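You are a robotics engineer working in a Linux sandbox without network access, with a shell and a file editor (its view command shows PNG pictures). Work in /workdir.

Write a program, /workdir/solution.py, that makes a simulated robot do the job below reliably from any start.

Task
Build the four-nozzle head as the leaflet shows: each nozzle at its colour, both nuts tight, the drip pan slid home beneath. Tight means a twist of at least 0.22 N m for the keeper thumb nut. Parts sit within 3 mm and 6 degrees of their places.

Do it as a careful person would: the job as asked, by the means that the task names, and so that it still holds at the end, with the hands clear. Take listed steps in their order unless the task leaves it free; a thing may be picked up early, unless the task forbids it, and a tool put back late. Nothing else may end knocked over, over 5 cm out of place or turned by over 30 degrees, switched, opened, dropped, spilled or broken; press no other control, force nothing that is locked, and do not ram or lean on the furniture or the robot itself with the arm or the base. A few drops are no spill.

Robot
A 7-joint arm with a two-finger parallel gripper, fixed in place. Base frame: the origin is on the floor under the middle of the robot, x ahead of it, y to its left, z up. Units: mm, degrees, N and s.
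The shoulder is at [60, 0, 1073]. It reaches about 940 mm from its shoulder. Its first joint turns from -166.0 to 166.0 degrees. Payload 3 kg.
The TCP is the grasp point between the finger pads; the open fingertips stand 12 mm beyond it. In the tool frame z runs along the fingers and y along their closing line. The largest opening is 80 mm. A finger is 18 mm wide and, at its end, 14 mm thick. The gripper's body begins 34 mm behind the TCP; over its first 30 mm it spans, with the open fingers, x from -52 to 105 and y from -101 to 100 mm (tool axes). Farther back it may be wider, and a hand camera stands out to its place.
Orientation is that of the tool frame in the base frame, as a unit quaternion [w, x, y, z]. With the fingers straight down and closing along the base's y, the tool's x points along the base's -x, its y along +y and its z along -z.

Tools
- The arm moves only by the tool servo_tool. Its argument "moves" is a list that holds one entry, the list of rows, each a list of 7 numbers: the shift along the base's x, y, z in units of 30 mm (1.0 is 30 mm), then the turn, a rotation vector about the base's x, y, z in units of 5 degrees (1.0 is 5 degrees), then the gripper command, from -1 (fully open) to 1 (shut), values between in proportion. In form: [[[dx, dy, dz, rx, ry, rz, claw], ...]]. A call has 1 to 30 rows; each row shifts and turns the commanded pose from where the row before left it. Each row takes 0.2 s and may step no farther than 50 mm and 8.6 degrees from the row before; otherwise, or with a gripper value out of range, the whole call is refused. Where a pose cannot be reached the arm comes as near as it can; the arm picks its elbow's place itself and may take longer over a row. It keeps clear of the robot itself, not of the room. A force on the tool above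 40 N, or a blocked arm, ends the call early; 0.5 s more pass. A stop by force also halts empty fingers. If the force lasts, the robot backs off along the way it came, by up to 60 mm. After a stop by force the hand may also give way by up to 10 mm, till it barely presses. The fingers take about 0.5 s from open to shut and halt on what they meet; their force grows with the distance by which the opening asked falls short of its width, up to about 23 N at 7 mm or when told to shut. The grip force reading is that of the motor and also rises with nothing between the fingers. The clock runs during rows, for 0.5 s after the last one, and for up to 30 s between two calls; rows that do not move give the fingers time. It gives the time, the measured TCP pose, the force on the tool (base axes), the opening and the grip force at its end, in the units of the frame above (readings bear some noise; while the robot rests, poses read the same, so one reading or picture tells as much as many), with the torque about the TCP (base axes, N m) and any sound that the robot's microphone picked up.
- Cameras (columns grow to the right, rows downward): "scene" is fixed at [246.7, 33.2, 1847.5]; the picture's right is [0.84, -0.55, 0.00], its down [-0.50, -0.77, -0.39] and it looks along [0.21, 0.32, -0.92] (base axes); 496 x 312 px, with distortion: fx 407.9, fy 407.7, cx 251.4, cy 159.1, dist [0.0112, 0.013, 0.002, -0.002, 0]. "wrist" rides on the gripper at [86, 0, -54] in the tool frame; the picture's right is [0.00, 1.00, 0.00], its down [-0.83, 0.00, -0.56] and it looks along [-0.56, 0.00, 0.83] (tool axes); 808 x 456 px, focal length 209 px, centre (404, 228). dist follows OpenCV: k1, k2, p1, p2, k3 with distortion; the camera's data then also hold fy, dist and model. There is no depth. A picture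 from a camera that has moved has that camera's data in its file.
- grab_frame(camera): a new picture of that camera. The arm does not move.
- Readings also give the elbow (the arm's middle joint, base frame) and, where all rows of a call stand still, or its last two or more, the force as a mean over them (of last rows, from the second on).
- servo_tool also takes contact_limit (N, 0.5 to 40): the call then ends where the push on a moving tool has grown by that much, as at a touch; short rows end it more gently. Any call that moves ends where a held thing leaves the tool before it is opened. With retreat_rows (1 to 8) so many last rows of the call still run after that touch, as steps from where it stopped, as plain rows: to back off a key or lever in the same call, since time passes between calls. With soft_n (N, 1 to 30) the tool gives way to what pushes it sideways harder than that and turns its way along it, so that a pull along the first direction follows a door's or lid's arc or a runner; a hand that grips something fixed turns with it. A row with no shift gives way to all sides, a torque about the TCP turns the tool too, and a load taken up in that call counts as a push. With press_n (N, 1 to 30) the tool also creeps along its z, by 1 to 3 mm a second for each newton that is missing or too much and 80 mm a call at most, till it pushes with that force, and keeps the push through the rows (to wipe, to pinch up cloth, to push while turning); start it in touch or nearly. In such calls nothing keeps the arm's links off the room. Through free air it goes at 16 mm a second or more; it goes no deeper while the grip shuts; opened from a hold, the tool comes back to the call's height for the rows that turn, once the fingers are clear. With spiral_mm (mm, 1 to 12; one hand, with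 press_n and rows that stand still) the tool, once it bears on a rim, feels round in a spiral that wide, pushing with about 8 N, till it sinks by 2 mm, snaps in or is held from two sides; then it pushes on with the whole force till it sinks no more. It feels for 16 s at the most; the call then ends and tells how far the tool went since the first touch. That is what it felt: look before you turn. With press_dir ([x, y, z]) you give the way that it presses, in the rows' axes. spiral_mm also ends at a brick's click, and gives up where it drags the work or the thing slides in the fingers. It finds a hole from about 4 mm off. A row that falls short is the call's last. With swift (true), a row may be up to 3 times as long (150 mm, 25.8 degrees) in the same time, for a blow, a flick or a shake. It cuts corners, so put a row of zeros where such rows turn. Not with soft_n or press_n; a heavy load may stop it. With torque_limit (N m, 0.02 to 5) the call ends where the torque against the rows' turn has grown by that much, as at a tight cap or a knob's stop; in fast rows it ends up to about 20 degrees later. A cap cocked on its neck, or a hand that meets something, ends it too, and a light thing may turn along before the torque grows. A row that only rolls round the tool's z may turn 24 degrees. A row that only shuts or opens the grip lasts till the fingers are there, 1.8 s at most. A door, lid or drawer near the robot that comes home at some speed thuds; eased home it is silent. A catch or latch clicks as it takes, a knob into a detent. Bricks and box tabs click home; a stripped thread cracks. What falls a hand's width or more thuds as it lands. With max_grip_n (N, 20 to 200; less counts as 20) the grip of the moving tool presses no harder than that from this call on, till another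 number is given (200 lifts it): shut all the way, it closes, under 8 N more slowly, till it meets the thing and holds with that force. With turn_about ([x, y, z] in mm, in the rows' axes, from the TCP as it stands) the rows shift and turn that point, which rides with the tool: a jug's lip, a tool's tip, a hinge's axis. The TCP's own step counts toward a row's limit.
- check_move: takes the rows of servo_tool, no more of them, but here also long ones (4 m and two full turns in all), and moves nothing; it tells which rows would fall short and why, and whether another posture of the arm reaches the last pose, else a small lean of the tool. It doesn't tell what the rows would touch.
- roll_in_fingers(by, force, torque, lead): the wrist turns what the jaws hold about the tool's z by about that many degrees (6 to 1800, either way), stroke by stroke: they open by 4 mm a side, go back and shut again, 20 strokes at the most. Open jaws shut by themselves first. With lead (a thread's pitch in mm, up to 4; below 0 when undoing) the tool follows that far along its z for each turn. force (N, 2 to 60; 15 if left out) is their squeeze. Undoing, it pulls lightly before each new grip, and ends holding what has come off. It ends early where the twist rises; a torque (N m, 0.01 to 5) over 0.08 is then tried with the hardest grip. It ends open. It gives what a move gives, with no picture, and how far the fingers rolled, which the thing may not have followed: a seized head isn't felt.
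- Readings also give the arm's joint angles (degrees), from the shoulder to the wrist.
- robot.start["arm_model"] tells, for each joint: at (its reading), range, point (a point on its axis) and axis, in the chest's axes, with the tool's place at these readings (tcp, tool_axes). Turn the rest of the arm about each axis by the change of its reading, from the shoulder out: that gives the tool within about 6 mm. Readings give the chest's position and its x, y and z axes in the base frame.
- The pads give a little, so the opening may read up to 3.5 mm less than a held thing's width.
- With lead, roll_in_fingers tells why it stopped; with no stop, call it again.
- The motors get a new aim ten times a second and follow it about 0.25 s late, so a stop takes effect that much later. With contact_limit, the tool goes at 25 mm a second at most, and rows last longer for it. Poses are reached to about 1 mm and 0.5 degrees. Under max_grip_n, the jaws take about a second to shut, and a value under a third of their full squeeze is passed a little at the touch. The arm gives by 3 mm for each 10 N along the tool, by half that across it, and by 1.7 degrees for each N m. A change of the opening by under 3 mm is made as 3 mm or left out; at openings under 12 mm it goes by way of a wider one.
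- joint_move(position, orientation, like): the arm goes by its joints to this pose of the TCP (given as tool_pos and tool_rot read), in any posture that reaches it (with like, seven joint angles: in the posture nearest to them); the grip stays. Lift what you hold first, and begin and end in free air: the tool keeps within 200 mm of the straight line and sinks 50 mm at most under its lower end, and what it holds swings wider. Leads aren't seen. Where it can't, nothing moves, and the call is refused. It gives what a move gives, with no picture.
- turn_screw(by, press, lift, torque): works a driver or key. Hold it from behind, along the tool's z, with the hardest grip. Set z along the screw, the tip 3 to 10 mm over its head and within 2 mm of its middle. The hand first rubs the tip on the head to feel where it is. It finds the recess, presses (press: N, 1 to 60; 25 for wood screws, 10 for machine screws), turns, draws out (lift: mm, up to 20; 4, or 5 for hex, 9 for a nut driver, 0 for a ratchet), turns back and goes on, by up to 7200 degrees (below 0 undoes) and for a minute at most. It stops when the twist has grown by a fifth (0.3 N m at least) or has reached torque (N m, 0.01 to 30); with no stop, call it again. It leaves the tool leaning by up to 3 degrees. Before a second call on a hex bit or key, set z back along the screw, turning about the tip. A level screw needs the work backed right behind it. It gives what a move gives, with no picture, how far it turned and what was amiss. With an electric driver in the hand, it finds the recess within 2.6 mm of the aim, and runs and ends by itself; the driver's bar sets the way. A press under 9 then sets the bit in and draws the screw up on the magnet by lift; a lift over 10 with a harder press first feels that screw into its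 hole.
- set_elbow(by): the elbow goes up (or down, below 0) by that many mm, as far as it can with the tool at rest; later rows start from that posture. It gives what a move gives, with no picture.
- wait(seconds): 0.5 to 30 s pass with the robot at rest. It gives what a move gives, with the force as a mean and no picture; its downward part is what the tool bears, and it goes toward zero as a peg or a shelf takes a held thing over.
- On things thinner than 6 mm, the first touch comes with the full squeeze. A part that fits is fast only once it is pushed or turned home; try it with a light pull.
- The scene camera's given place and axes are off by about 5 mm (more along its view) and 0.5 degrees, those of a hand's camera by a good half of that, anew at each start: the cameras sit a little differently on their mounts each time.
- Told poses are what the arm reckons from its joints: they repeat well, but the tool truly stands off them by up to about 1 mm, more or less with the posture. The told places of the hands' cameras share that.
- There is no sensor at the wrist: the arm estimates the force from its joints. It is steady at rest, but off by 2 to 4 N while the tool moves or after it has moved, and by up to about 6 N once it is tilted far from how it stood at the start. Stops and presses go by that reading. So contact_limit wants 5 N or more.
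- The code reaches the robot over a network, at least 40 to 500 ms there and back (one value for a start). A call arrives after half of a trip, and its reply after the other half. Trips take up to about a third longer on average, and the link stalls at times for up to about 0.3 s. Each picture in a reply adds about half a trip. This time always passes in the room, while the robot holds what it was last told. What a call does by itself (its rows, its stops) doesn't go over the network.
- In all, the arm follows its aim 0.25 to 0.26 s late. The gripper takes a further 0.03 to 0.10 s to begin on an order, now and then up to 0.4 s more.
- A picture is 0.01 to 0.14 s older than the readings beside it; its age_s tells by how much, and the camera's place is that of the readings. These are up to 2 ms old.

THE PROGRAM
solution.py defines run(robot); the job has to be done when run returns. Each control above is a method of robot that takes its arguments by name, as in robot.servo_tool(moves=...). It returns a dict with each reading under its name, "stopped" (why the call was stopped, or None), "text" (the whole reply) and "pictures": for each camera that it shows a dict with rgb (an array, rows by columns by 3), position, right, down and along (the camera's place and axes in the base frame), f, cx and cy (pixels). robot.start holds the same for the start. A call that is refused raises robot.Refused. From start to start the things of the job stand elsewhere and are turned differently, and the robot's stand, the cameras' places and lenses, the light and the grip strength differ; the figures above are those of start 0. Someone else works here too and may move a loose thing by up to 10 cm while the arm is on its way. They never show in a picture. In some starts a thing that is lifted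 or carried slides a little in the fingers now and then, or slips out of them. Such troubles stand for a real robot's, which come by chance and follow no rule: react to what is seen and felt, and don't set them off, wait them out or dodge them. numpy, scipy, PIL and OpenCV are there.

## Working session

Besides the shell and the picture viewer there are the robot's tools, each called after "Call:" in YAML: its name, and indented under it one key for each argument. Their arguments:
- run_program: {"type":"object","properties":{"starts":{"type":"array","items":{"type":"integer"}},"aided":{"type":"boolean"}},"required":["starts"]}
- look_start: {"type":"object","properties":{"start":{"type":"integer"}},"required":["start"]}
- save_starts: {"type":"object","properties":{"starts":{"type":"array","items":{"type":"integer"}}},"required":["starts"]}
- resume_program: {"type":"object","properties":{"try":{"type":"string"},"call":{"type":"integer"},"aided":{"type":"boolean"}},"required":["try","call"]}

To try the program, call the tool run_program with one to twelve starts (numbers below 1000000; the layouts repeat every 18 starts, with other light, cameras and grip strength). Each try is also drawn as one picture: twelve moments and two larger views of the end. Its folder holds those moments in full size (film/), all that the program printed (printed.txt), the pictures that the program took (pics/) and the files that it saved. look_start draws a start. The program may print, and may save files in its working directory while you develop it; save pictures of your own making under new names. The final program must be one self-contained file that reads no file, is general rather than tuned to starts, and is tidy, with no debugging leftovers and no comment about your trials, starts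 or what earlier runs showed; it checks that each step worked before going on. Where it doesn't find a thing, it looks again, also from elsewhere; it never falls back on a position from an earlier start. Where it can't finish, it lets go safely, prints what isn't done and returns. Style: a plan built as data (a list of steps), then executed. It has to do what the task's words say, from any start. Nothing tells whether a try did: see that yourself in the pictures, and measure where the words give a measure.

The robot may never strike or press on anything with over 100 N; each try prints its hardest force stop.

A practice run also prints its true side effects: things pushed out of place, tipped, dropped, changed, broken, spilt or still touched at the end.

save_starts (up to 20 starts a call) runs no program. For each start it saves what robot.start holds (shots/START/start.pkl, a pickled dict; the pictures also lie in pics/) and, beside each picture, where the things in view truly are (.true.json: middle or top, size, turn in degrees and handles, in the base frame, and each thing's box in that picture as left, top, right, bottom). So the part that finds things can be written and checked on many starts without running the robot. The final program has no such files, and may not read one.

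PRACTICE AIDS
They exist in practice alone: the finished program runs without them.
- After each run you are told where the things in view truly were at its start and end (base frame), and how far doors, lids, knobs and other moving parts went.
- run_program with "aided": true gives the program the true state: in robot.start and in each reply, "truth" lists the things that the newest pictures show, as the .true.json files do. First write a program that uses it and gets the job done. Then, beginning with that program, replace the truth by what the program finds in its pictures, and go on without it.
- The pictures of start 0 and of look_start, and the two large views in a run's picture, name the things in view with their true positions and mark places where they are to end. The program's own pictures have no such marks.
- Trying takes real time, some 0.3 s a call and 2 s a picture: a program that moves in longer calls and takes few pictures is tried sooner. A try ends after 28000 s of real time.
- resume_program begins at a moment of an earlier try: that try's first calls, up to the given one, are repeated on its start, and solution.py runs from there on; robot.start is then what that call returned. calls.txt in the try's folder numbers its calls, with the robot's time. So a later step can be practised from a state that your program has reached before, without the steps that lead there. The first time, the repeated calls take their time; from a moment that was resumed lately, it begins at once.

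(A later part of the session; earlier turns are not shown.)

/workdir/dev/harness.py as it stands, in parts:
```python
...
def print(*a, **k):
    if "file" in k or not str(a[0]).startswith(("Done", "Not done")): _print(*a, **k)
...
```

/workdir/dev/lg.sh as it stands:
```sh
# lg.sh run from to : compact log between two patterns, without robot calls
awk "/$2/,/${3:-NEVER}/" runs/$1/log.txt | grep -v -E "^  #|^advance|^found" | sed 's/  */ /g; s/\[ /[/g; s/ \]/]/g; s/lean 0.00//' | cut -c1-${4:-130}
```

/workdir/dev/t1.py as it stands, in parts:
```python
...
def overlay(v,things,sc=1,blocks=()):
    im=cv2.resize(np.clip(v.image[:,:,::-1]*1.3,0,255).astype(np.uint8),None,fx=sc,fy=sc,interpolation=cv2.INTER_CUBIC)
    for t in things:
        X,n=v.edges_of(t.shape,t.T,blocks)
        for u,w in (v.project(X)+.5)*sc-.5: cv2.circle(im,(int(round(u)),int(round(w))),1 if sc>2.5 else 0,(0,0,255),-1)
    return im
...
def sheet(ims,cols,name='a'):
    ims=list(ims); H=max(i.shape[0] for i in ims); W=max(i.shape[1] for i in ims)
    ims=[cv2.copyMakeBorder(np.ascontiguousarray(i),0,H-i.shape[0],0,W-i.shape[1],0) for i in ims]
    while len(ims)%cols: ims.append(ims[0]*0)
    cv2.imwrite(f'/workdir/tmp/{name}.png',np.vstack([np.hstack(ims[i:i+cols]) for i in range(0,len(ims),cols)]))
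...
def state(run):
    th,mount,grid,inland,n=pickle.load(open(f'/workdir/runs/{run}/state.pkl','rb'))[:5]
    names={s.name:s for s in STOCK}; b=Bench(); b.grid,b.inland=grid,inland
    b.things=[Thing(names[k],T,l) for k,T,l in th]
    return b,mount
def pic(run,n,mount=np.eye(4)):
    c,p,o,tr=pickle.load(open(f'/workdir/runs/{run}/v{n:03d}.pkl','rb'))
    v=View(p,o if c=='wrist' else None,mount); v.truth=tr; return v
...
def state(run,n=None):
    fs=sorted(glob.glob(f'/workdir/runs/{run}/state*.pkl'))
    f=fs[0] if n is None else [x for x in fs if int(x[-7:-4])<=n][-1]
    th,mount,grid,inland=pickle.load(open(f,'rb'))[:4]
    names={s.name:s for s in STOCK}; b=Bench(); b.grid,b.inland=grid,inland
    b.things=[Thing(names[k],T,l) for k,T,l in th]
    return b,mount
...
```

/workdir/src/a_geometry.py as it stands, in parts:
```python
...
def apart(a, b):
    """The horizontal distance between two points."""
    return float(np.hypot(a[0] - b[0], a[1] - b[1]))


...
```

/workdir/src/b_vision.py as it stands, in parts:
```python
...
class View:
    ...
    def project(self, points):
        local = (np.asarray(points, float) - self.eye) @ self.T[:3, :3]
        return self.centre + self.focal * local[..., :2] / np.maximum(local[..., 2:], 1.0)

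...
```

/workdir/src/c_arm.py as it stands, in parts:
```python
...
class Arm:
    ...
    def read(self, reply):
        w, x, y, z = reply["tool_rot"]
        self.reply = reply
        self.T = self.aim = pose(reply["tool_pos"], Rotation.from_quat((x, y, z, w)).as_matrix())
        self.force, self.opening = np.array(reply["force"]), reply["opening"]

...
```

Call:
run_program:
  starts: [7,15,4,5,8,9,10,11,12,13]
  aided: true

```text
start 7: the program ran to its end; ended at 1767 s after 769 calls; force stops 3, the hardest at 47 N; side effects: none; picture: runs/021_start7/film.png
truly, at the start (base frame, mm): drip pan middle [504.0, -310.0, 751.0], turned -81.0 degrees; guide bush middle [795.0, -368.0, 752.0], turned 149.0 degrees; yellow trial nozzle middle [541.0, 304.0, 812.0], turned -111.0 degrees; guide bush middle [480.0, 98.0, 752.0], turned -18.0 degrees; red trial nozzle middle [576.0, 397.0, 812.0], turned -111.0 degrees; guide bush middle [678.0, -248.0, 752.0], turned 157.0 degrees; green trial nozzle middle [523.0, 257.0, 812.0], turned -111.0 degrees; guide bush middle [779.0, -52.0, 752.0], turned 80.0 degrees; blue trial nozzle middle [558.0, 351.0, 812.0], turned -111.0 degrees; keeper bar middle [749.0, 541.0, 745.0], turned 177.0 degrees; orange spacer middle [525.0, -34.0, 748.0], turned 46.0 degrees; orange spacer middle [531.0, 61.0, 748.0], turned -126.0 degrees; keeper thumb nut middle [807.0, -281.0, 752.0], turned 6.0 degrees; keeper thumb nut middle [696.0, -387.0, 752.0], turned 16.0 degrees; nozzle caddy middle [549.0, 327.0, 780.0], turned -111.0 degrees
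truly, at the end (base frame, mm): drip pan middle [643.0, 49.0, 761.0], turned -90.0 degrees; guide bush middle [660.0, -40.0, 848.0], turned 178.0 degrees; yellow trial nozzle middle [660.0, 139.0, 852.0], turned -128.0 degrees; guide bush middle [660.0, 140.0, 848.0], turned -35.0 degrees; red trial nozzle middle [661.0, 80.0, 852.0], turned -148.0 degrees; guide bush middle [660.0, 20.0, 848.0], turned 179.0 degrees; green trial nozzle middle [660.0, 20.0, 852.0], turned -140.0 degrees; guide bush middle [660.0, 80.0, 848.0], turned -65.0 degrees; blue trial nozzle middle [660.0, -40.0, 852.0], turned -146.0 degrees; keeper bar middle [660.0, 49.0, 870.0], turned -90.0 degrees; orange spacer middle [660.0, 194.0, 858.0], turned 109.0 degrees; orange spacer middle [660.0, -96.0, 858.0], turned 166.0 degrees; keeper thumb nut middle [660.0, 195.0, 887.0], turned -29.0 degrees; keeper thumb nut middle [174.0, 29.0, 60.0], turned -108.0 degrees; nozzle caddy middle [549.0, 327.0, 780.0], turned -111.0 degrees
Trouble: the thumb nut does not get tight
Trouble: the arm was stopped: stopped in row 16: the force on the tool passed its limit at 40 N (the readings are from after the stop); the commanded pose is now the measured one
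Trouble: the arm was stopped: stopped in row 3: the force on the tool passed its limit at 40 N (the readings are from after the stop); the commanded pose is now the measured one
Trouble: the arm was stopped: stopped in row 13: the force on the tool passed its limit at 47 N (the readings are from after the stop); the commanded pose is now the measured one
Trouble: the thumb nut does not go into its place
Trouble: no thumb nut is in sight
Trouble: the thumb nut lies where the fingers can't take it
Trouble: no thumb nut is in sight
Trouble: no thumb nut is in sight
Trouble: no thumb nut is in sight
Trouble: no thumb nut is in sight
Trouble: no thumb nut is in sight
Trouble: no thumb nut is in sight
Stopped: no thumb nut is in sight

start 15: the program ran to its end; ended at 758 s after 295 calls; force stops 0; side effects: none; picture: runs/021_start15/film.png
truly, at the start (base frame, mm): drip pan middle [102.0, -361.0, 751.0], turned -131.0 degrees; guide bush middle [355.0, -198.0, 752.0], turned 144.0 degrees; yellow trial nozzle middle [687.0, -100.0, 812.0], turned -158.0 degrees; guide bush middle [284.0, -480.0, 752.0], turned 70.0 degrees; red trial nozzle middle [780.0, -62.0, 812.0], turned -158.0 degrees; guide bush middle [458.0, -540.0, 752.0], turned -112.0 degrees; green trial nozzle middle [641.0, -119.0, 812.0], turned -158.0 degrees; guide bush middle [334.0, -687.0, 752.0], turned 129.0 degrees; blue trial nozzle middle [734.0, -81.0, 812.0], turned -158.0 degrees; keeper bar middle [576.0, 45.0, 745.0], turned 33.0 degrees; orange spacer middle [92.0, -614.0, 748.0], turned 26.0 degrees; orange spacer middle [229.0, -391.0, 748.0], turned -55.0 degrees; keeper thumb nut middle [381.0, -642.0, 752.0], turned 179.0 degrees; keeper thumb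 nut middle [278.0, -571.0, 752.0], turned 134.0 degrees; nozzle caddy middle [711.0, -90.0, 780.0], turned -158.0 degrees
truly, at the end (base frame, mm): drip pan middle [420.0, -278.0, 761.0], turned -135.0 degrees; guide bush middle [496.0, -226.0, 848.0], turned 60.0 degrees; yellow trial nozzle middle [496.0, -226.0, 852.0], turned -179.0 degrees; guide bush middle [411.0, -311.0, 848.0], turned 105.0 degrees; red trial nozzle middle [453.0, -268.0, 852.0], turned 177.0 degrees; guide bush middle [453.0, -268.0, 848.0], turned -107.0 degrees; green trial nozzle middle [411.0, -311.0, 852.0], turned 169.0 degrees; guide bush middle [368.0, -353.0, 848.0], turned 150.0 degrees; blue trial nozzle middle [369.0, -353.0, 852.0], turned 164.0 degrees; keeper bar middle [432.0, -290.0, 870.0], turned 45.0 degrees; keeper thumb nut middle [329.0, -392.0, 887.0], turned 170.0 degrees; keeper thumb nut middle [534.0, -187.0, 887.0], turned 136.0 degrees

start 4: the program ran to its end; ended at 721 s after 363 calls; force stops 0; side effects: none; picture: runs/021_start4/film.png
truly, at the start (base frame, mm): drip pan middle [340.0, -283.0, 751.0], turned -89.0 degrees; guide bush middle [359.0, 31.0, 752.0], turned 57.0 degrees; yellow trial nozzle middle [491.0, 391.0, 812.0], turned -84.0 degrees; guide bush middle [348.0, -80.0, 752.0], turned -102.0 degrees; red trial nozzle middle [480.0, 490.0, 812.0], turned -84.0 degrees; guide bush middle [610.0, -243.0, 752.0], turned 55.0 degrees; green trial nozzle middle [496.0, 341.0, 812.0], turned -84.0 degrees; guide bush middle [571.0, -181.0, 752.0], turned -160.0 degrees; blue trial nozzle middle [486.0, 441.0, 812.0], turned -84.0 degrees; keeper bar middle [365.0, 337.0, 745.0], turned 78.0 degrees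; orange spacer middle [375.0, -132.0, 748.0], turned 87.0 degrees; orange spacer middle [627.0, 94.0, 748.0], turned 77.0 degrees; keeper thumb nut middle [538.0, -300.0, 752.0], turned -67.0 degrees; keeper thumb nut middle [569.0, -435.0, 752.0], turned -168.0 degrees; leaflet middle [810.0, -62.0, 873.0], turned -102.0 degrees
truly, at the end (base frame, mm): drip pan middle [493.0, 49.0, 761.0], turned -90.0 degrees; yellow trial nozzle middle [511.0, 140.0, 852.0], turned -111.0 degrees; red trial nozzle middle [511.0, 80.0, 852.0], turned -133.0 degrees; green trial nozzle middle [511.0, 20.0, 852.0], turned -120.0 degrees; blue trial nozzle middle [511.0, -40.0, 852.0], turned -131.0 degrees; keeper bar middle [510.0, 51.0, 870.0], turned 90.0 degrees; keeper thumb nut middle [510.0, 195.0, 887.0], turned -156.0 degrees; keeper thumb nut middle [569.0, -435.0, 752.0], turned -168.0 degrees
Trouble: the drip pan has slid too far in the fingers
Trouble: the drip pan has slid too far in the fingers
Trouble: something on the bench has been moved
Trouble: there is no clear way for the hand
Trouble: there is no clear way for the hand
Trouble: there is no clear way for the hand
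Trouble: there is no clear way for the hand
Trouble: there is no clear way for the hand
Trouble: there is no clear way for the hand
Trouble: there is no clear way for the hand
Trouble: there is no clear way for the hand
Stopped: there is no clear way for the hand
Trouble in clearing away: there is no clear way for the hand

start 5: the program ran to its end; ended at 768 s after 310 calls; force stops 0; side effects: none; picture: runs/021_start5/film.png
truly, at the start (base frame, mm): drip pan middle [587.0, 123.0, 751.0], turned 44.0 degrees; guide bush middle [655.0, 418.0, 752.0], turned -173.0 degrees; yellow trial nozzle middle [252.0, 666.0, 812.0], turned -51.0 degrees; guide bush middle [726.0, 84.0, 752.0], turned -64.0 degrees; red trial nozzle middle [190.0, 744.0, 812.0], turned -51.0 degrees; guide bush middle [769.0, 337.0, 752.0], turned -37.0 degrees; green trial nozzle middle [284.0, 627.0, 812.0], turned -51.0 degrees; guide bush middle [581.0, -41.0, 752.0], turned -44.0 degrees; blue trial nozzle middle [221.0, 705.0, 812.0], turned -51.0 degrees; keeper bar middle [157.0, 445.0, 745.0], turned 125.0 degrees; orange spacer middle [432.0, 515.0, 748.0], turned 73.0 degrees; orange spacer middle [582.0, 329.0, 748.0], turned 31.0 degrees; keeper thumb nut middle [814.0, 109.0, 752.0], turned 124.0 degrees; keeper thumb nut middle [628.0, 39.0, 752.0], turned -131.0 degrees
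truly, at the end (base frame, mm): drip pan middle [384.0, 384.0, 761.0], turned -45.0 degrees; guide bush middle [332.0, 460.0, 848.0], turned 152.0 degrees; yellow trial nozzle middle [333.0, 459.0, 852.0], turned -65.0 degrees; guide bush middle [417.0, 374.0, 848.0], turned -26.0 degrees; red trial nozzle middle [375.0, 418.0, 852.0], turned -87.0 degrees; guide bush middle [375.0, 418.0, 848.0], turned -18.0 degrees; green trial nozzle middle [417.0, 375.0, 852.0], turned -77.0 degrees; guide bush middle [460.0, 333.0, 848.0], turned 4.0 degrees; blue trial nozzle middle [460.0, 333.0, 852.0], turned -84.0 degrees; keeper bar middle [396.0, 396.0, 870.0], turned 135.0 degrees; keeper thumb nut middle [499.0, 293.0, 887.0], turned 141.0 degrees; keeper thumb nut middle [293.0, 499.0, 887.0], turned -111.0 degrees
Trouble: the drip pan has slid too far in the fingers

start 8: the program ran to its end; ended at 582 s after 316 calls; force stops 0; side effects: none; picture: runs/021_start8/film.png
truly, at the start (base frame, mm): drip pan middle [530.0, -50.0, 751.0], turned -93.0 degrees; guide bush middle [803.0, -54.0, 752.0], turned 7.0 degrees; yellow trial nozzle middle [614.0, 325.0, 812.0], turned -126.0 degrees; guide bush middle [650.0, -152.0, 752.0], turned 109.0 degrees; red trial nozzle middle [672.0, 406.0, 812.0], turned -126.0 degrees; guide bush middle [826.0, 31.0, 752.0], turned 124.0 degrees; green trial nozzle middle [584.0, 284.0, 812.0], turned -126.0 degrees; guide bush middle [580.0, -338.0, 752.0], turned 114.0 degrees; blue trial nozzle middle [643.0, 365.0, 812.0], turned -126.0 degrees; keeper bar middle [483.0, 313.0, 745.0], turned -86.0 degrees; orange spacer middle [576.0, -230.0, 748.0], turned -76.0 degrees; orange spacer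 middle [813.0, 194.0, 748.0], turned 154.0 degrees; keeper thumb nut middle [759.0, -152.0, 752.0], turned -62.0 degrees; keeper thumb nut middle [820.0, -301.0, 752.0], turned -138.0 degrees; nozzle caddy middle [628.0, 345.0, 780.0], turned -126.0 degrees
truly, at the end (base frame, mm): drip pan middle [693.0, 101.0, 761.0], turned -90.0 degrees; guide bush middle [711.0, 10.0, 848.0], turned -165.0 degrees; yellow trial nozzle middle [710.0, 190.0, 852.0], turned -141.0 degrees; guide bush middle [710.0, 130.0, 848.0], turned 108.0 degrees; red trial nozzle middle [711.0, 130.0, 852.0], turned -144.0 degrees; guide bush middle [710.0, 189.0, 848.0], turned -29.0 degrees; green trial nozzle middle [711.0, 70.0, 852.0], turned -154.0 degrees; guide bush middle [710.0, 70.0, 848.0], turned 146.0 degrees; blue trial nozzle middle [710.0, 10.0, 852.0], turned -152.0 degrees; keeper bar middle [483.0, 313.0, 745.0], turned -86.0 degrees; orange spacer middle [710.0, 244.0, 858.0], turned 8.0 degrees; orange spacer middle [813.0, 194.0, 748.0], turned 154.0 degrees; keeper thumb nut middle [759.0, -152.0, 752.0], turned -62.0 degrees; keeper thumb nut middle [820.0, -301.0, 752.0], turned -138.0 degrees; nozzle caddy middle [628.0, 345.0, 780.0], turned -126.0 degrees
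Trouble: the part slipped out of the fingers
Trouble: the part slipped out of the fingers
Trouble: the spacer lies where the fingers can't take it
Trouble: the spacer lies where the fingers can't take it
Trouble: the spacer lies where the fingers can't take it
Trouble: the spacer lies where the fingers can't take it
Trouble: the spacer lies where the fingers can't take it
Trouble: the spacer lies where the fingers can't take it
Trouble: the spacer lies where the fingers can't take it
Trouble: the spacer lies where the fingers can't take it
Stopped: the spacer lies where the fingers can't take it

start 9: the program ran to its end; ended at 251 s after 143 calls; force stops 0; side effects: none; picture: runs/021_start9/film.png
truly, at the start (base frame, mm): drip pan middle [516.0, -244.0, 751.0], turned -94.0 degrees; guide bush middle [818.0, 26.0, 752.0], turned 107.0 degrees; yellow trial nozzle middle [798.0, 328.0, 812.0], turned -91.0 degrees; guide bush middle [498.0, -4.0, 752.0], turned 37.0 degrees; red trial nozzle middle [799.0, 428.0, 812.0], turned -91.0 degrees; guide bush middle [690.0, -220.0, 752.0], turned 64.0 degrees; green trial nozzle middle [797.0, 278.0, 812.0], turned -91.0 degrees; guide bush middle [702.0, -394.0, 752.0], turned -93.0 degrees; blue trial nozzle middle [798.0, 378.0, 812.0], turned -91.0 degrees; keeper bar middle [582.0, 220.0, 745.0], turned -123.0 degrees; orange spacer middle [625.0, -221.0, 748.0], turned -143.0 degrees; orange spacer middle [599.0, -495.0, 748.0], turned 34.0 degrees; keeper thumb nut middle [798.0, -210.0, 752.0], turned 168.0 degrees; keeper thumb nut middle [730.0, -333.0, 752.0], turned -65.0 degrees
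truly, at the end (base frame, mm): drip pan middle [693.0, -1.0, 761.0], turned -90.0 degrees; guide bush middle [818.0, 26.0, 752.0], turned 107.0 degrees; yellow trial nozzle middle [798.0, 328.0, 812.0], turned -91.0 degrees; guide bush middle [710.0, 89.0, 848.0], turned 37.0 degrees; red trial nozzle middle [799.0, 428.0, 812.0], turned -91.0 degrees; guide bush middle [690.0, -220.0, 752.0], turned 64.0 degrees; green trial nozzle middle [797.0, 278.0, 812.0], turned -91.0 degrees; guide bush middle [702.0, -394.0, 752.0], turned -93.0 degrees; blue trial nozzle middle [798.0, 378.0, 812.0], turned -91.0 degrees; keeper bar middle [582.0, 220.0, 745.0], turned -123.0 degrees; orange spacer middle [625.0, -221.0, 748.0], turned -143.0 degrees; orange spacer middle [599.0, -495.0, 748.0], turned 34.0 degrees; keeper thumb nut middle [798.0, -210.0, 752.0], turned 168.0 degrees; keeper thumb nut middle [730.0, -333.0, 752.0], turned -65.0 degrees
Trouble: something on the bench has been moved
Trouble: something on the bench has been moved
Trouble: something on the bench has been moved
Trouble: something on the bench has been moved
Trouble: something on the bench has been moved
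Trouble: something on the bench has been moved
Trouble: something on the bench has been moved
Trouble: something on the bench has been moved
Stopped: something on the bench has been moved

start 10: the program ran to its end; ended at 234 s after 184 calls; force stops 0; side effects: nh nozzle is still touched; picture: runs/021_start10/film.png
truly, at the start (base frame, mm): drip pan middle [489.0, 220.0, 751.0], turned 132.0 degrees; guide bush middle [300.0, 408.0, 752.0], turned 35.0 degrees; yellow trial nozzle middle [212.0, 770.0, 812.0], turned -47.0 degrees; guide bush middle [583.0, 431.0, 752.0], turned 87.0 degrees; red trial nozzle middle [143.0, 843.0, 812.0], turned -47.0 degrees; guide bush middle [835.0, 290.0, 752.0], turned -90.0 degrees; green trial nozzle middle [246.0, 733.0, 812.0], turned -47.0 degrees; guide bush middle [550.0, 324.0, 752.0], turned 102.0 degrees; blue trial nozzle middle [177.0, 806.0, 812.0], turned -47.0 degrees; keeper bar middle [51.0, 635.0, 745.0], turned 127.0 degrees; orange spacer middle [363.0, 396.0, 748.0], turned -171.0 degrees; orange spacer middle [676.0, 333.0, 748.0], turned -150.0 degrees; keeper thumb nut middle [700.0, 419.0, 752.0], turned -13.0 degrees; keeper thumb nut middle [607.0, 244.0, 752.0], turned 135.0 degrees
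truly, at the end (base frame, mm): drip pan middle [384.0, 525.0, 761.0], turned -45.0 degrees; guide bush middle [332.0, 602.0, 848.0], turned 21.0 degrees; yellow trial nozzle middle [332.0, 602.0, 852.0], turned -66.0 degrees; guide bush middle [375.0, 559.0, 848.0], turned 107.0 degrees; red trial nozzle middle [143.0, 830.0, 1032.0], turned -47.0 degrees; green trial nozzle middle [418.0, 517.0, 852.0], turned -77.0 degrees; guide bush middle [417.0, 517.0, 848.0], turned 89.0 degrees; blue trial nozzle middle [460.0, 474.0, 852.0], turned -83.0 degrees; keeper bar middle [51.0, 635.0, 745.0], turned 127.0 degrees; orange spacer middle [676.0, 333.0, 748.0], turned -150.0 degrees; keeper thumb nut middle [700.0, 419.0, 752.0], turned -13.0 degrees; keeper thumb nut middle [607.0, 244.0, 752.0], turned 135.0 degrees; nozzle caddy middle [194.0, 788.0, 780.0], turned -47.0 degrees
Trouble: there is no clear way for the hand
Trouble: there is no place to set the red nozzle down
Trouble: the arm was stopped: out of reach
Trouble: the arm was stopped: out of reach
Trouble: the arm was stopped: out of reach
Trouble: the arm was stopped: out of reach
Trouble: the arm was stopped: out of reach
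Trouble: the arm was stopped: out of reach
Stopped: the arm was stopped: out of reach
Trouble in clearing away: the arm was stopped: out of reach
Trouble in clearing away: there is no clear way for the hand

start 11: the program ran to its end; ended at 734 s after 295 calls; force stops 0; side effects: none; picture: runs/021_start11/film.png
truly, at the start (base frame, mm): drip pan middle [369.0, -289.0, 751.0], turned -96.0 degrees; guide bush middle [594.0, 162.0, 752.0], turned -81.0 degrees; yellow trial nozzle middle [485.0, 386.0, 812.0], turned -72.0 degrees; guide bush middle [634.0, -122.0, 752.0], turned 47.0 degrees; red trial nozzle middle [454.0, 481.0, 812.0], turned -72.0 degrees; guide bush middle [654.0, -14.0, 752.0], turned 88.0 degrees; green trial nozzle middle [500.0, 338.0, 812.0], turned -72.0 degrees; guide bush middle [567.0, -405.0, 752.0], turned -136.0 degrees; blue trial nozzle middle [469.0, 433.0, 812.0], turned -72.0 degrees; keeper bar middle [340.0, 280.0, 745.0], turned -101.0 degrees; orange spacer middle [539.0, -288.0, 748.0], turned -34.0 degrees; orange spacer middle [341.0, 5.0, 748.0], turned -167.0 degrees; keeper thumb nut middle [483.0, -292.0, 752.0], turned 175.0 degrees; keeper thumb nut middle [697.0, -320.0, 752.0], turned 17.0 degrees
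truly, at the end (base frame, mm): drip pan middle [493.0, 100.0, 761.0], turned -90.0 degrees; guide bush middle [510.0, 189.0, 848.0], turned 99.0 degrees; yellow trial nozzle middle [510.0, 189.0, 852.0], turned -115.0 degrees; guide bush middle [510.0, 70.0, 848.0], turned 57.0 degrees; red trial nozzle middle [511.0, 130.0, 852.0], turned -108.0 degrees; guide bush middle [511.0, 130.0, 848.0], turned 104.0 degrees; green trial nozzle middle [511.0, 70.0, 852.0], turned -124.0 degrees; guide bush middle [510.0, 10.0, 848.0], turned -100.0 degrees; blue trial nozzle middle [510.0, 11.0, 852.0], turned -119.0 degrees; keeper bar middle [510.0, 100.0, 870.0], turned -90.0 degrees; keeper thumb nut middle [510.0, 245.0, 887.0], turned -142.0 degrees; keeper thumb nut middle [510.0, -45.0, 887.0], turned 22.0 degrees
Trouble: something on the bench has been moved

start 12: the program ran to its end; ended at 735 s after 318 calls; force stops 0; side effects: none; picture: runs/021_start12/film.png
truly, at the start (base frame, mm): drip pan middle [554.0, 25.0, 751.0], turned 131.0 degrees; guide bush middle [682.0, 217.0, 752.0], turned 122.0 degrees; yellow trial nozzle middle [221.0, 609.0, 812.0], turned -58.0 degrees; guide bush middle [406.0, 193.0, 752.0], turned -107.0 degrees; red trial nozzle middle [168.0, 694.0, 812.0], turned -58.0 degrees; guide bush middle [604.0, 303.0, 752.0], turned -132.0 degrees; green trial nozzle middle [247.0, 567.0, 812.0], turned -58.0 degrees; guide bush middle [533.0, 233.0, 752.0], turned 80.0 degrees; blue trial nozzle middle [194.0, 652.0, 812.0], turned -58.0 degrees; keeper bar middle [105.0, 457.0, 745.0], turned 115.0 degrees; orange spacer middle [447.0, 512.0, 748.0], turned 43.0 degrees; orange spacer middle [261.0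, 269.0, 748.0], turned -27.0 degrees; keeper thumb nut middle [569.0, 159.0, 752.0], turned -139.0 degrees; keeper thumb nut middle [722.0, 30.0, 752.0], turned 7.0 degrees; nozzle caddy middle [207.0, 630.0, 780.0], turned -58.0 degrees
truly, at the end (base frame, mm): drip pan middle [383.0, 385.0, 761.0], turned -45.0 degrees; guide bush middle [460.0, 333.0, 848.0], turned 151.0 degrees; yellow trial nozzle middle [333.0, 461.0, 852.0], turned -74.0 degrees; guide bush middle [332.0, 461.0, 848.0], turned -91.0 degrees; red trial nozzle middle [375.0, 418.0, 852.0], turned -93.0 degrees; guide bush middle [375.0, 418.0, 848.0], turned -131.0 degrees; green trial nozzle middle [417.0, 375.0, 852.0], turned -85.0 degrees; guide bush middle [418.0, 375.0, 848.0], turned 38.0 degrees; blue trial nozzle middle [460.0, 333.0, 852.0], turned -91.0 degrees; keeper bar middle [395.0, 397.0, 870.0], turned 135.0 degrees; orange spacer middle [294.0, 498.0, 858.0], turned 81.0 degrees; keeper thumb nut middle [293.0, 499.0, 887.0], turned -133.0 degrees; keeper thumb nut middle [498.0, 294.0, 887.0], turned 29.0 degrees; leaflet middle [634.0, 517.0, 873.0], turned -46.0 degrees
Trouble: something on the bench has been moved
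Trouble: something on the bench has been moved

start 13: the program ran to its end; ended at 725 s after 302 calls; force stops 0; side effects: none; picture: runs/021_start13/film.png
truly, at the start (base frame, mm): drip pan middle [477.0, 129.0, 751.0], turned -45.0 degrees; guide bush middle [627.0, 139.0, 752.0], turned -179.0 degrees; yellow trial nozzle middle [206.0, 750.0, 812.0], turned -49.0 degrees; guide bush middle [555.0, 321.0, 752.0], turned -166.0 degrees; red trial nozzle middle [140.0, 825.0, 812.0], turned -49.0 degrees; guide bush middle [357.0, 312.0, 752.0], turned -43.0 degrees; green trial nozzle middle [239.0, 713.0, 812.0], turned -49.0 degrees; guide bush middle [659.0, 480.0, 752.0], turned 153.0 degrees; blue trial nozzle middle [173.0, 788.0, 812.0], turned -49.0 degrees; keeper bar middle [51.0, 628.0, 745.0], turned 126.0 degrees; orange spacer middle [435.0, 575.0, 748.0], turned -143.0 degrees; orange spacer middle [534.0, 516.0, 748.0], turned 137.0 degrees; keeper thumb nut middle [701.0, 407.0, 752.0], turned -142.0 degrees; keeper thumb nut middle [768.0, 282.0, 752.0], turned 95.0 degrees
truly, at the end (base frame, mm): drip pan middle [384.0, 455.0, 761.0], turned -45.0 degrees; guide bush middle [458.0, 403.0, 848.0], turned -149.0 degrees; yellow trial nozzle middle [333.0, 530.0, 852.0], turned -69.0 degrees; guide bush middle [375.0, 488.0, 848.0], turned 151.0 degrees; red trial nozzle middle [375.0, 488.0, 852.0], turned -73.0 degrees; guide bush middle [333.0, 530.0, 848.0], turned -46.0 degrees; green trial nozzle middle [418.0, 446.0, 852.0], turned -79.0 degrees; guide bush middle [418.0, 446.0, 848.0], turned 114.0 degrees; blue trial nozzle middle [458.0, 403.0, 852.0], turned -86.0 degrees; keeper bar middle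 [396.0, 468.0, 870.0], turned 135.0 degrees; orange spacer middle [498.0, 365.0, 858.0], turned 100.0 degrees; orange spacer middle [294.0, 569.0, 858.0], turned 180.0 degrees; keeper thumb nut middle [293.0, 569.0, 887.0], turned -149.0 degrees; keeper thumb nut middle [498.0, 364.0, 887.0], turned 96.0 degrees
```

```bash
cd /workdir; echo ==7; awk '/STEP screw thumb nut 1/,/TROUBLE/' runs/021_start7/log.txt | grep -v "^advance" | tail -16 | sed 's/  */ /g; s/{.by.*}//; s/\[ /[/g' | cut -c1-135; echo ==gone; grep -h "^gone" runs/021*/log.txt | cut -c1-80 | sort | uniq -c; echo ==4;  sh dev/lg.sh 021_start4 'STEP slide' TROUBLE | tail -4; grep -B7 -m1 "no clear way" runs/021_start4/log.txt | sed 's/  */ /g' | cut -c1-150; echo ==8; grep -A8 "slipped" runs/021_start8/log.txt | grep -E "^(fallen|carry|TROU)" | cut -c1-130;  grep -E "^fallen" runs/021_start8/log.txt | head -4| cut -c1-120; grep -B1 "left the tool" runs/021_start8/log.txt | cut -c1-90; echo ==10; grep -B7 -m1 "no clear way" runs/021_start10/log.txt | sed 's/  */ /g' | cut -c1-150; grep "carry red" runs/021_start10/log.txt | head -1
```

```text
==7
 #279 18r t 365.20 [659.9, 195.5, 922.2] F [-1.5, -1.6, -0.2] o 32.50 35.50 j [-35 108 21 50 4]
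 #280 picture wrist
hold [-0.54 0.02 30.27] [-0.25 0. 25.35] 2.62 0.49 0.60 62 slide 5.68
near [-0.13 -0.1 -0.04] 0.86 133
 #281 3r t 367.10 [658.0, 195.8, 926.8] F [-0.5, -0.4, -2.2] o 32.50 35.60 j [-37 110 22 46 4]
 #282 picture wrist
hold [-1.29 0.03 30.58] [-0.54 0. 30.27] -1.13 0.64 0.64 61 slide 0.77
near [0.03 -0.14 0.07] 0.81 134
 #283 2r t 368.80 [657.8, 196.1, 917.9] F [0.3, 0.7, -2.6] o 32.50 36.00 j [-37 110 22 46 4]
 #284 1r t 369.60 [657.2, 195.3, 917.8] F [-0.3, 0.3, -2.3] o 32.50 35.50 j [-37 111 22 46 4]
 #285 1r {'contact_limit': 12} t 370.40 [657.2, 195.2, 913.7] F [0.2, -0.1, -0.7] o 32.50 35.40 j [-36 111 23 45 4]
 #286 1r t 371.20 [658.1, 195.0, 912.0] F [-1.5, -0.5, 6.3] o 32.80 36.70 j [-36 111 23 45 4]
short -0.54 [0.65 -0.22 -0.54]
 #287 roll_in_fingers  t 393.70 [653.3, 196.4, 919.3] F [-0.4, 0.1, -0.1] o 0.00 0.00 j [-18 112 9 44 -57] fingers rolled: 110.0 stroke
 #288 3r t 394.90 [653.3, 195.7, 961.5] F [-1.4, 0.1, -1.5] o 0.00 0.00 j [-18 109 8 51 -57]
TROUBLE the thumb nut does not get tight
==gone
      1 gone guide bush [816.57  26.91 739.23] yaw 0.08 lean 0.00 0.51
      1 gone guide bush [816.6   26.8  739.92] yaw -0.43 lean 0.00 0.49
      1 gone guide bush [816.6   27.09 738.96] yaw 24.41 lean 0.00 0.49
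      1 gone guide bush [816.66  26.88 739.38] yaw -0.41 lean 0.00 0.51
      1 gone spacer [ 374.49 -131.89  740.02] yaw 1.46 lean 0.00 1.00
      1 gone spacer [ 623.95 -219.87  739.53] yaw 23.63 lean 0.00 0.70
      1 gone spacer [ 623.99 -219.89  740.01] yaw -1.15 lean 0.00 0.69
      1 gone spacer [ 624.05 -219.79  739.91] yaw 48.31 lean 0.00 0.73
      1 gone spacer [ 624.11 -219.67  739.64] yaw 0.05 lean 0.00 0.71
      1 gone spacer [446.59 511.42 740.3 ] yaw -0.13 lean 0.00 0.55
      1 gone spacer [446.8  511.94 740.06] yaw 0.99 lean 0.00 0.63
      1 gone thumb nut [ 483.09 -292.5   739.99] yaw 13.21 lean 0.00 1.00
==4
gripped 11.60 [-39.31 0.14 22.54] [-0.76 0.38 0.26]
hold [-22.42 -0.02 47.87] [-39.31 0. 22.53] 29.71 0.51 0.72 79 slide 43.66
near [0.83 -1.26 0.38] 0.80 82
TROUBLE the drip pan has slid too far in the fingers
 #313 roll_in_fingers {'by': 720, 'force': 15, 'torque': 0.35, 'lead': 1.25} t 654.40 [510.1, 195.7, 901.6] F [0.5, -0.6, 0.9] o 50.50 0.10 j [ 98 134
 #314 3r t 655.70 [509.7, 195.4, 943.3] F [0.4, 0.8, 0.1] o 50.50 0.00 j [ 90 133 53 61 85]
 #315 picture wrist
seated thumb nut [ 0.26 0.43 -0.21] 0.85 55
STEP screw thumb nut 2 tight
 checkpoint 315 cpu 40.83
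carry thumb nut True 25.20 [ 567.57 -433.71 764.02 -40.51 0. ] -0.11
TROUBLE there is no clear way for the hand
==8
TROUBLE the part slipped out of the fingers
TROUBLE the part slipped out of the fingers
carry blue nozzle True 25.18 [643.08 365.01 863.14  32.05   0.  ] -0.10
fallen guide bush 0.97 [812.44 -70.61 750.73] yaw -61.87 lean 68.00 0.90 218 [1.85 1.85 1.83 1.17 1.14 1.13 1.85 1.3 ]
fallen guide bush 0.80 [ 614.05 -142.32  740.01] yaw -0.61 lean 0.00 0.86 190 [1.82 1.81 1.8  1.14 1.18 1.14 1.18 1.17]
fallen spacer 1.00 [813.05 193.51 740.29] yaw -0.28 lean 0.00 0.86 203 [1.86 1.85 1.86 1.86 1.85 1.86 1.47 1.43]
fallen spacer 1.00 [813.22 193.63 740.19] yaw 47.95 lean 0.00 0.90 201 [1.89 1.89 1.9  1.89 1.89 1.9  1.44 1.43]
gripped 33.00 [-0.44 -0.17 27.24] [ 0.24  0.28 -0.21]
  #68 2r  t 125.70 [803.5, -55.8, 803.4] F [-0.5, 0.3, 0.1] o 0.00 21.20 j [   9   74  -10
--
gripped 18.60 [ 0.03  0.46 42.79] [-0.34  0.35 -0.36]
  #195 5r  t 316.10 [642.5, 364.4, 930.3] F [-2.6, -0.2, 1.7] o 0.00 22.20 j [-25  93  17 
==10
 #172 3r t 221.90 [143.8, 841.1, 872.2] F [-0.9, -1.7, 3.3] o 34.60 0.10 j [ 38 46 -41 57 12]
 #173 1r t 222.70 [143.8, 841.3, 864.6] F [-0.9, -0.9, 1.8] o 34.60 0.00 j [ 38 46 -41 56 12]
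 #174 picture wrist
refit red nozzle [143.4 841.99 820.21] yaw 133.08 lean 0.00 0.75 293 by [-0.45 -0.01 0.18]
 #175 1r t 223.80 [143.8, 841.1, 864.3] F [-0.6, -1.2, 1.9] o 18.60 31.50 j [ 38 46 -41 56 12]
gripped 18.60 [11.33 0.12 43.38] [ 0.2 -0.46 -0.74]
 #176 5r t 225.40 [143.2, 841.4, 950.5] F [0.1, -1.1, -0.5] o 18.60 31.60 j [ 39 44 -39 63 11]
TROUBLE there is no clear way for the hand
carry red nozzle True 17.89 [143.48 842.16 864.92  84.34  15.  ] 59.96
```

```bash
cd /workdir; for r in runs/02[01]_*; do echo -n "$r: "; grep roll_in $r/log.txt | grep -o "j \[.*\] f" | tr -d 'j[]f' | awk '{printf "%s/%s ", $1,$5}'; echo; done | cut -c1-170; awk '/TROUBLE the thumb nut does not get/,0' runs/021_start7/log.txt | grep -E "^(TROU|fallen|carry|STEP|gripped|hold|short|spiral|seated)|passed its|roll_in" | sed 's/  */ /g; s/{.by.*}//; s/\[ /[/g' | cut -c1-120 | head -24
cat > tmp/q.py <<'E'
exec(open('dev/t1.py').read())
import re
L=open('runs/021_start9/log.txt').read(); ims=[]
for n,x,y in re.findall(r'#(\d+) picture wrist\ngone [a-z ]*\[ *([-\d.]+) +([-\d.]+)',L)[:2]:
    b,m=state('021_start9',int(n)); v=pic('021_start9',int(n),m); t=min(b.things,key=lambda t:apart(t.middle,(float(x),float(y))))
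    print(v.project(t.middle),np.linalg.norm(t.middle-v.eye))
    im=overlay(v,[t]); ims+= [im[::-1,::-1].copy()[::1,::1]]
sheet([cv2.resize(i,None,fx=.75,fy=.75) for i in ims],2)
E
python tmp/q.py
```

```text
runs/020_start0: 
runs/020_start15: 
runs/020_start2: -7/20 -9/21 14/28 11/51 14/-8 16/-8 17/-8 18/-17 
runs/020_start3: 17/26 22/30 23/30 18/65 15/-8 16/-8 17/-8 14/12 
runs/020_start6: 4/20 3/20 3/21 -1/45 -1/-10 -3/-10 -3/-10 -6/10 
runs/020_start7: 
runs/021_start10: 
runs/021_start11: -29/-6 -28/-6 -29/-6 -30/15 -17/-7 -7/-7 -4/-8 -5/18 
runs/021_start12: -6/20 -10/19 -9/19 -11/43 -24/-16 -24/-16 -23/-16 -25/9 
runs/021_start13: -3/21 -5/21 -3/21 -6/42 -12/-8 -14/-6 -16/-7 -20/21 
runs/021_start15: -111/49 -110/50 -111/51 -109/46 -102/13 -102/15 -102/17 -98/-37 
runs/021_start4: 103/-3 104/-3 104/-2 98/83 
runs/021_start5: 31/28 27/28 26/28 23/50 17/-8 17/-8 17/-8 24/-59 
runs/021_start7: -18/-57 
runs/021_start8: 
runs/021_start9: 
TROUBLE the thumb nut does not get tight
fallen thumb nut 0.26 [755.97 30.87 756.67] yaw -32.10 lean 91.00 0.11 107 [0.37 0.36 0.37 0.44 0.41 0.41 0.4 0.34]
fallen thumb nut 0.21 [683.76 458.76 746.96] yaw 60.53 lean 58.00 0.07 27 [0. 0. 0. 0.07 0.06 0.03 0.04 0.07]
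fallen thumb nut 0.17 [520.79 -165.29 740. ] yaw 0.00 lean 0.00 0.00 24 [0. 0. 0. 0. 0. 0. 0. 0.]
fallen thumb nut 0.26 [801.1 -297.23 746.93] yaw -0.58 lean 58.00 0.09 33 [0.06 0.03 0.08 0.09 0. 0.02 0.02 0.02]
fallen thumb nut 0.26 [805.43 -279.9 740.06] yaw 51.47 lean 0.00 0.62 114 [0.59 0.6 0.62 0.53 0.37 0.3 0.31 0.36]
fallen thumb nut 0.23 [708.79 534.71 740. ] yaw 0.00 lean 0.00 0.00 19 [0. 0. 0. 0. 0. 0. 0. 0.]
fallen thumb nut 0.32 [805.88 -281.26 739.85] yaw -3.08 lean 0.00 0.68 115 [0.68 0.5 0.56 0.55 0.61 0.49 0.5 0.47]
fallen thumb nut 0.22 [716.4 -609.36 740.12] yaw 22.61 lean 0.00 0.25 32 [0.11 0.33 0. 0. 0.02 0.17 0.18 0. ]
fallen thumb nut 0.16 [845.38 -91.94 756.49] yaw 77.95 lean 91.00 0.28 39 [0.43 0.28 0.38 0.28 0.12 0.34 0.05 0.09]
fallen thumb nut 0.41 [729.47 337.02 763.95] yaw -178.92 lean 180.00 0.17 129 [0.34 0.31 0.3 0.31 0.26 0.31 0.32 0.21]
fallen thumb nut 0.35 [659. 339.32 756.53] yaw -14.29 lean 91.00 0.13 111 [0.35 0.35 0.38 0.43 0.41 0.43 0.35 0.39]
fallen thumb nut 0.33 [653.89 354.34 746.87] yaw 121.84 lean 58.00 0.16 143 [0.39 0.38 0.39 0.34 0.37 0.38 0.38 0.4 ]
fallen thumb nut 0.35 [822.49 133.91 746.86] yaw -151.55 lean 58.00 0.25 126 [0.49 0.53 0.48 0.57 0.4 0.42 0.58 0.43]
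fallen thumb nut 0.24 [817.88 124.37 756.74] yaw -21.87 lean 91.00 0.15 110 [0.49 0.48 0.47 0.47 0.51 0.47 0.48 0.43]
fallen thumb nut 0.24 [852.79 414.71 740. ] yaw 0.00 lean 0.00 0.00 22 [0. 0. 0. 0. 0. 0. 0. 0.]
carry thumb nut True -inf None None
carry thumb nut False 22.87 [805.99 -281.15 764. -20.65 8. ] -21.82
gripped 32.80 [2.85 0.46 25.49] [0.27 0.28 -0.68]
hold [2. 0.1 26.05] [2.85 0. 25.49] 0.01 0.72 0.72 58 slide 0.89
fallen thumb nut 0.26 [758.56 34.7 756.67] yaw -20.34 lean 91.00 0.10 111 [0.4 0.39 0.37 0.37 0.42 0.43 0.4 0.39]
fallen thumb nut 0.19 [692.79 474.71 740. ] yaw -0.00 lean 0.00 0.00 9 [0. 0. 0. 0. 0. 0. 0. 0.]
fallen thumb nut 0.17 [1135.4 484.41 740. ] yaw 48.00 lean 0.00 0.07 30 [0. 0.03 0.07 0. 0. 0. 0.03 0. ]
fallen thumb nut 0.23 [712.79 534.71 740. ] yaw -0.00 lean 0.00 0.00 18 [0. 0. 0. 0. 0. 0. 0. 0.]
[762.76 282.09] 355.5615954358301
[470.16 356.88] 378.7561505213491
```

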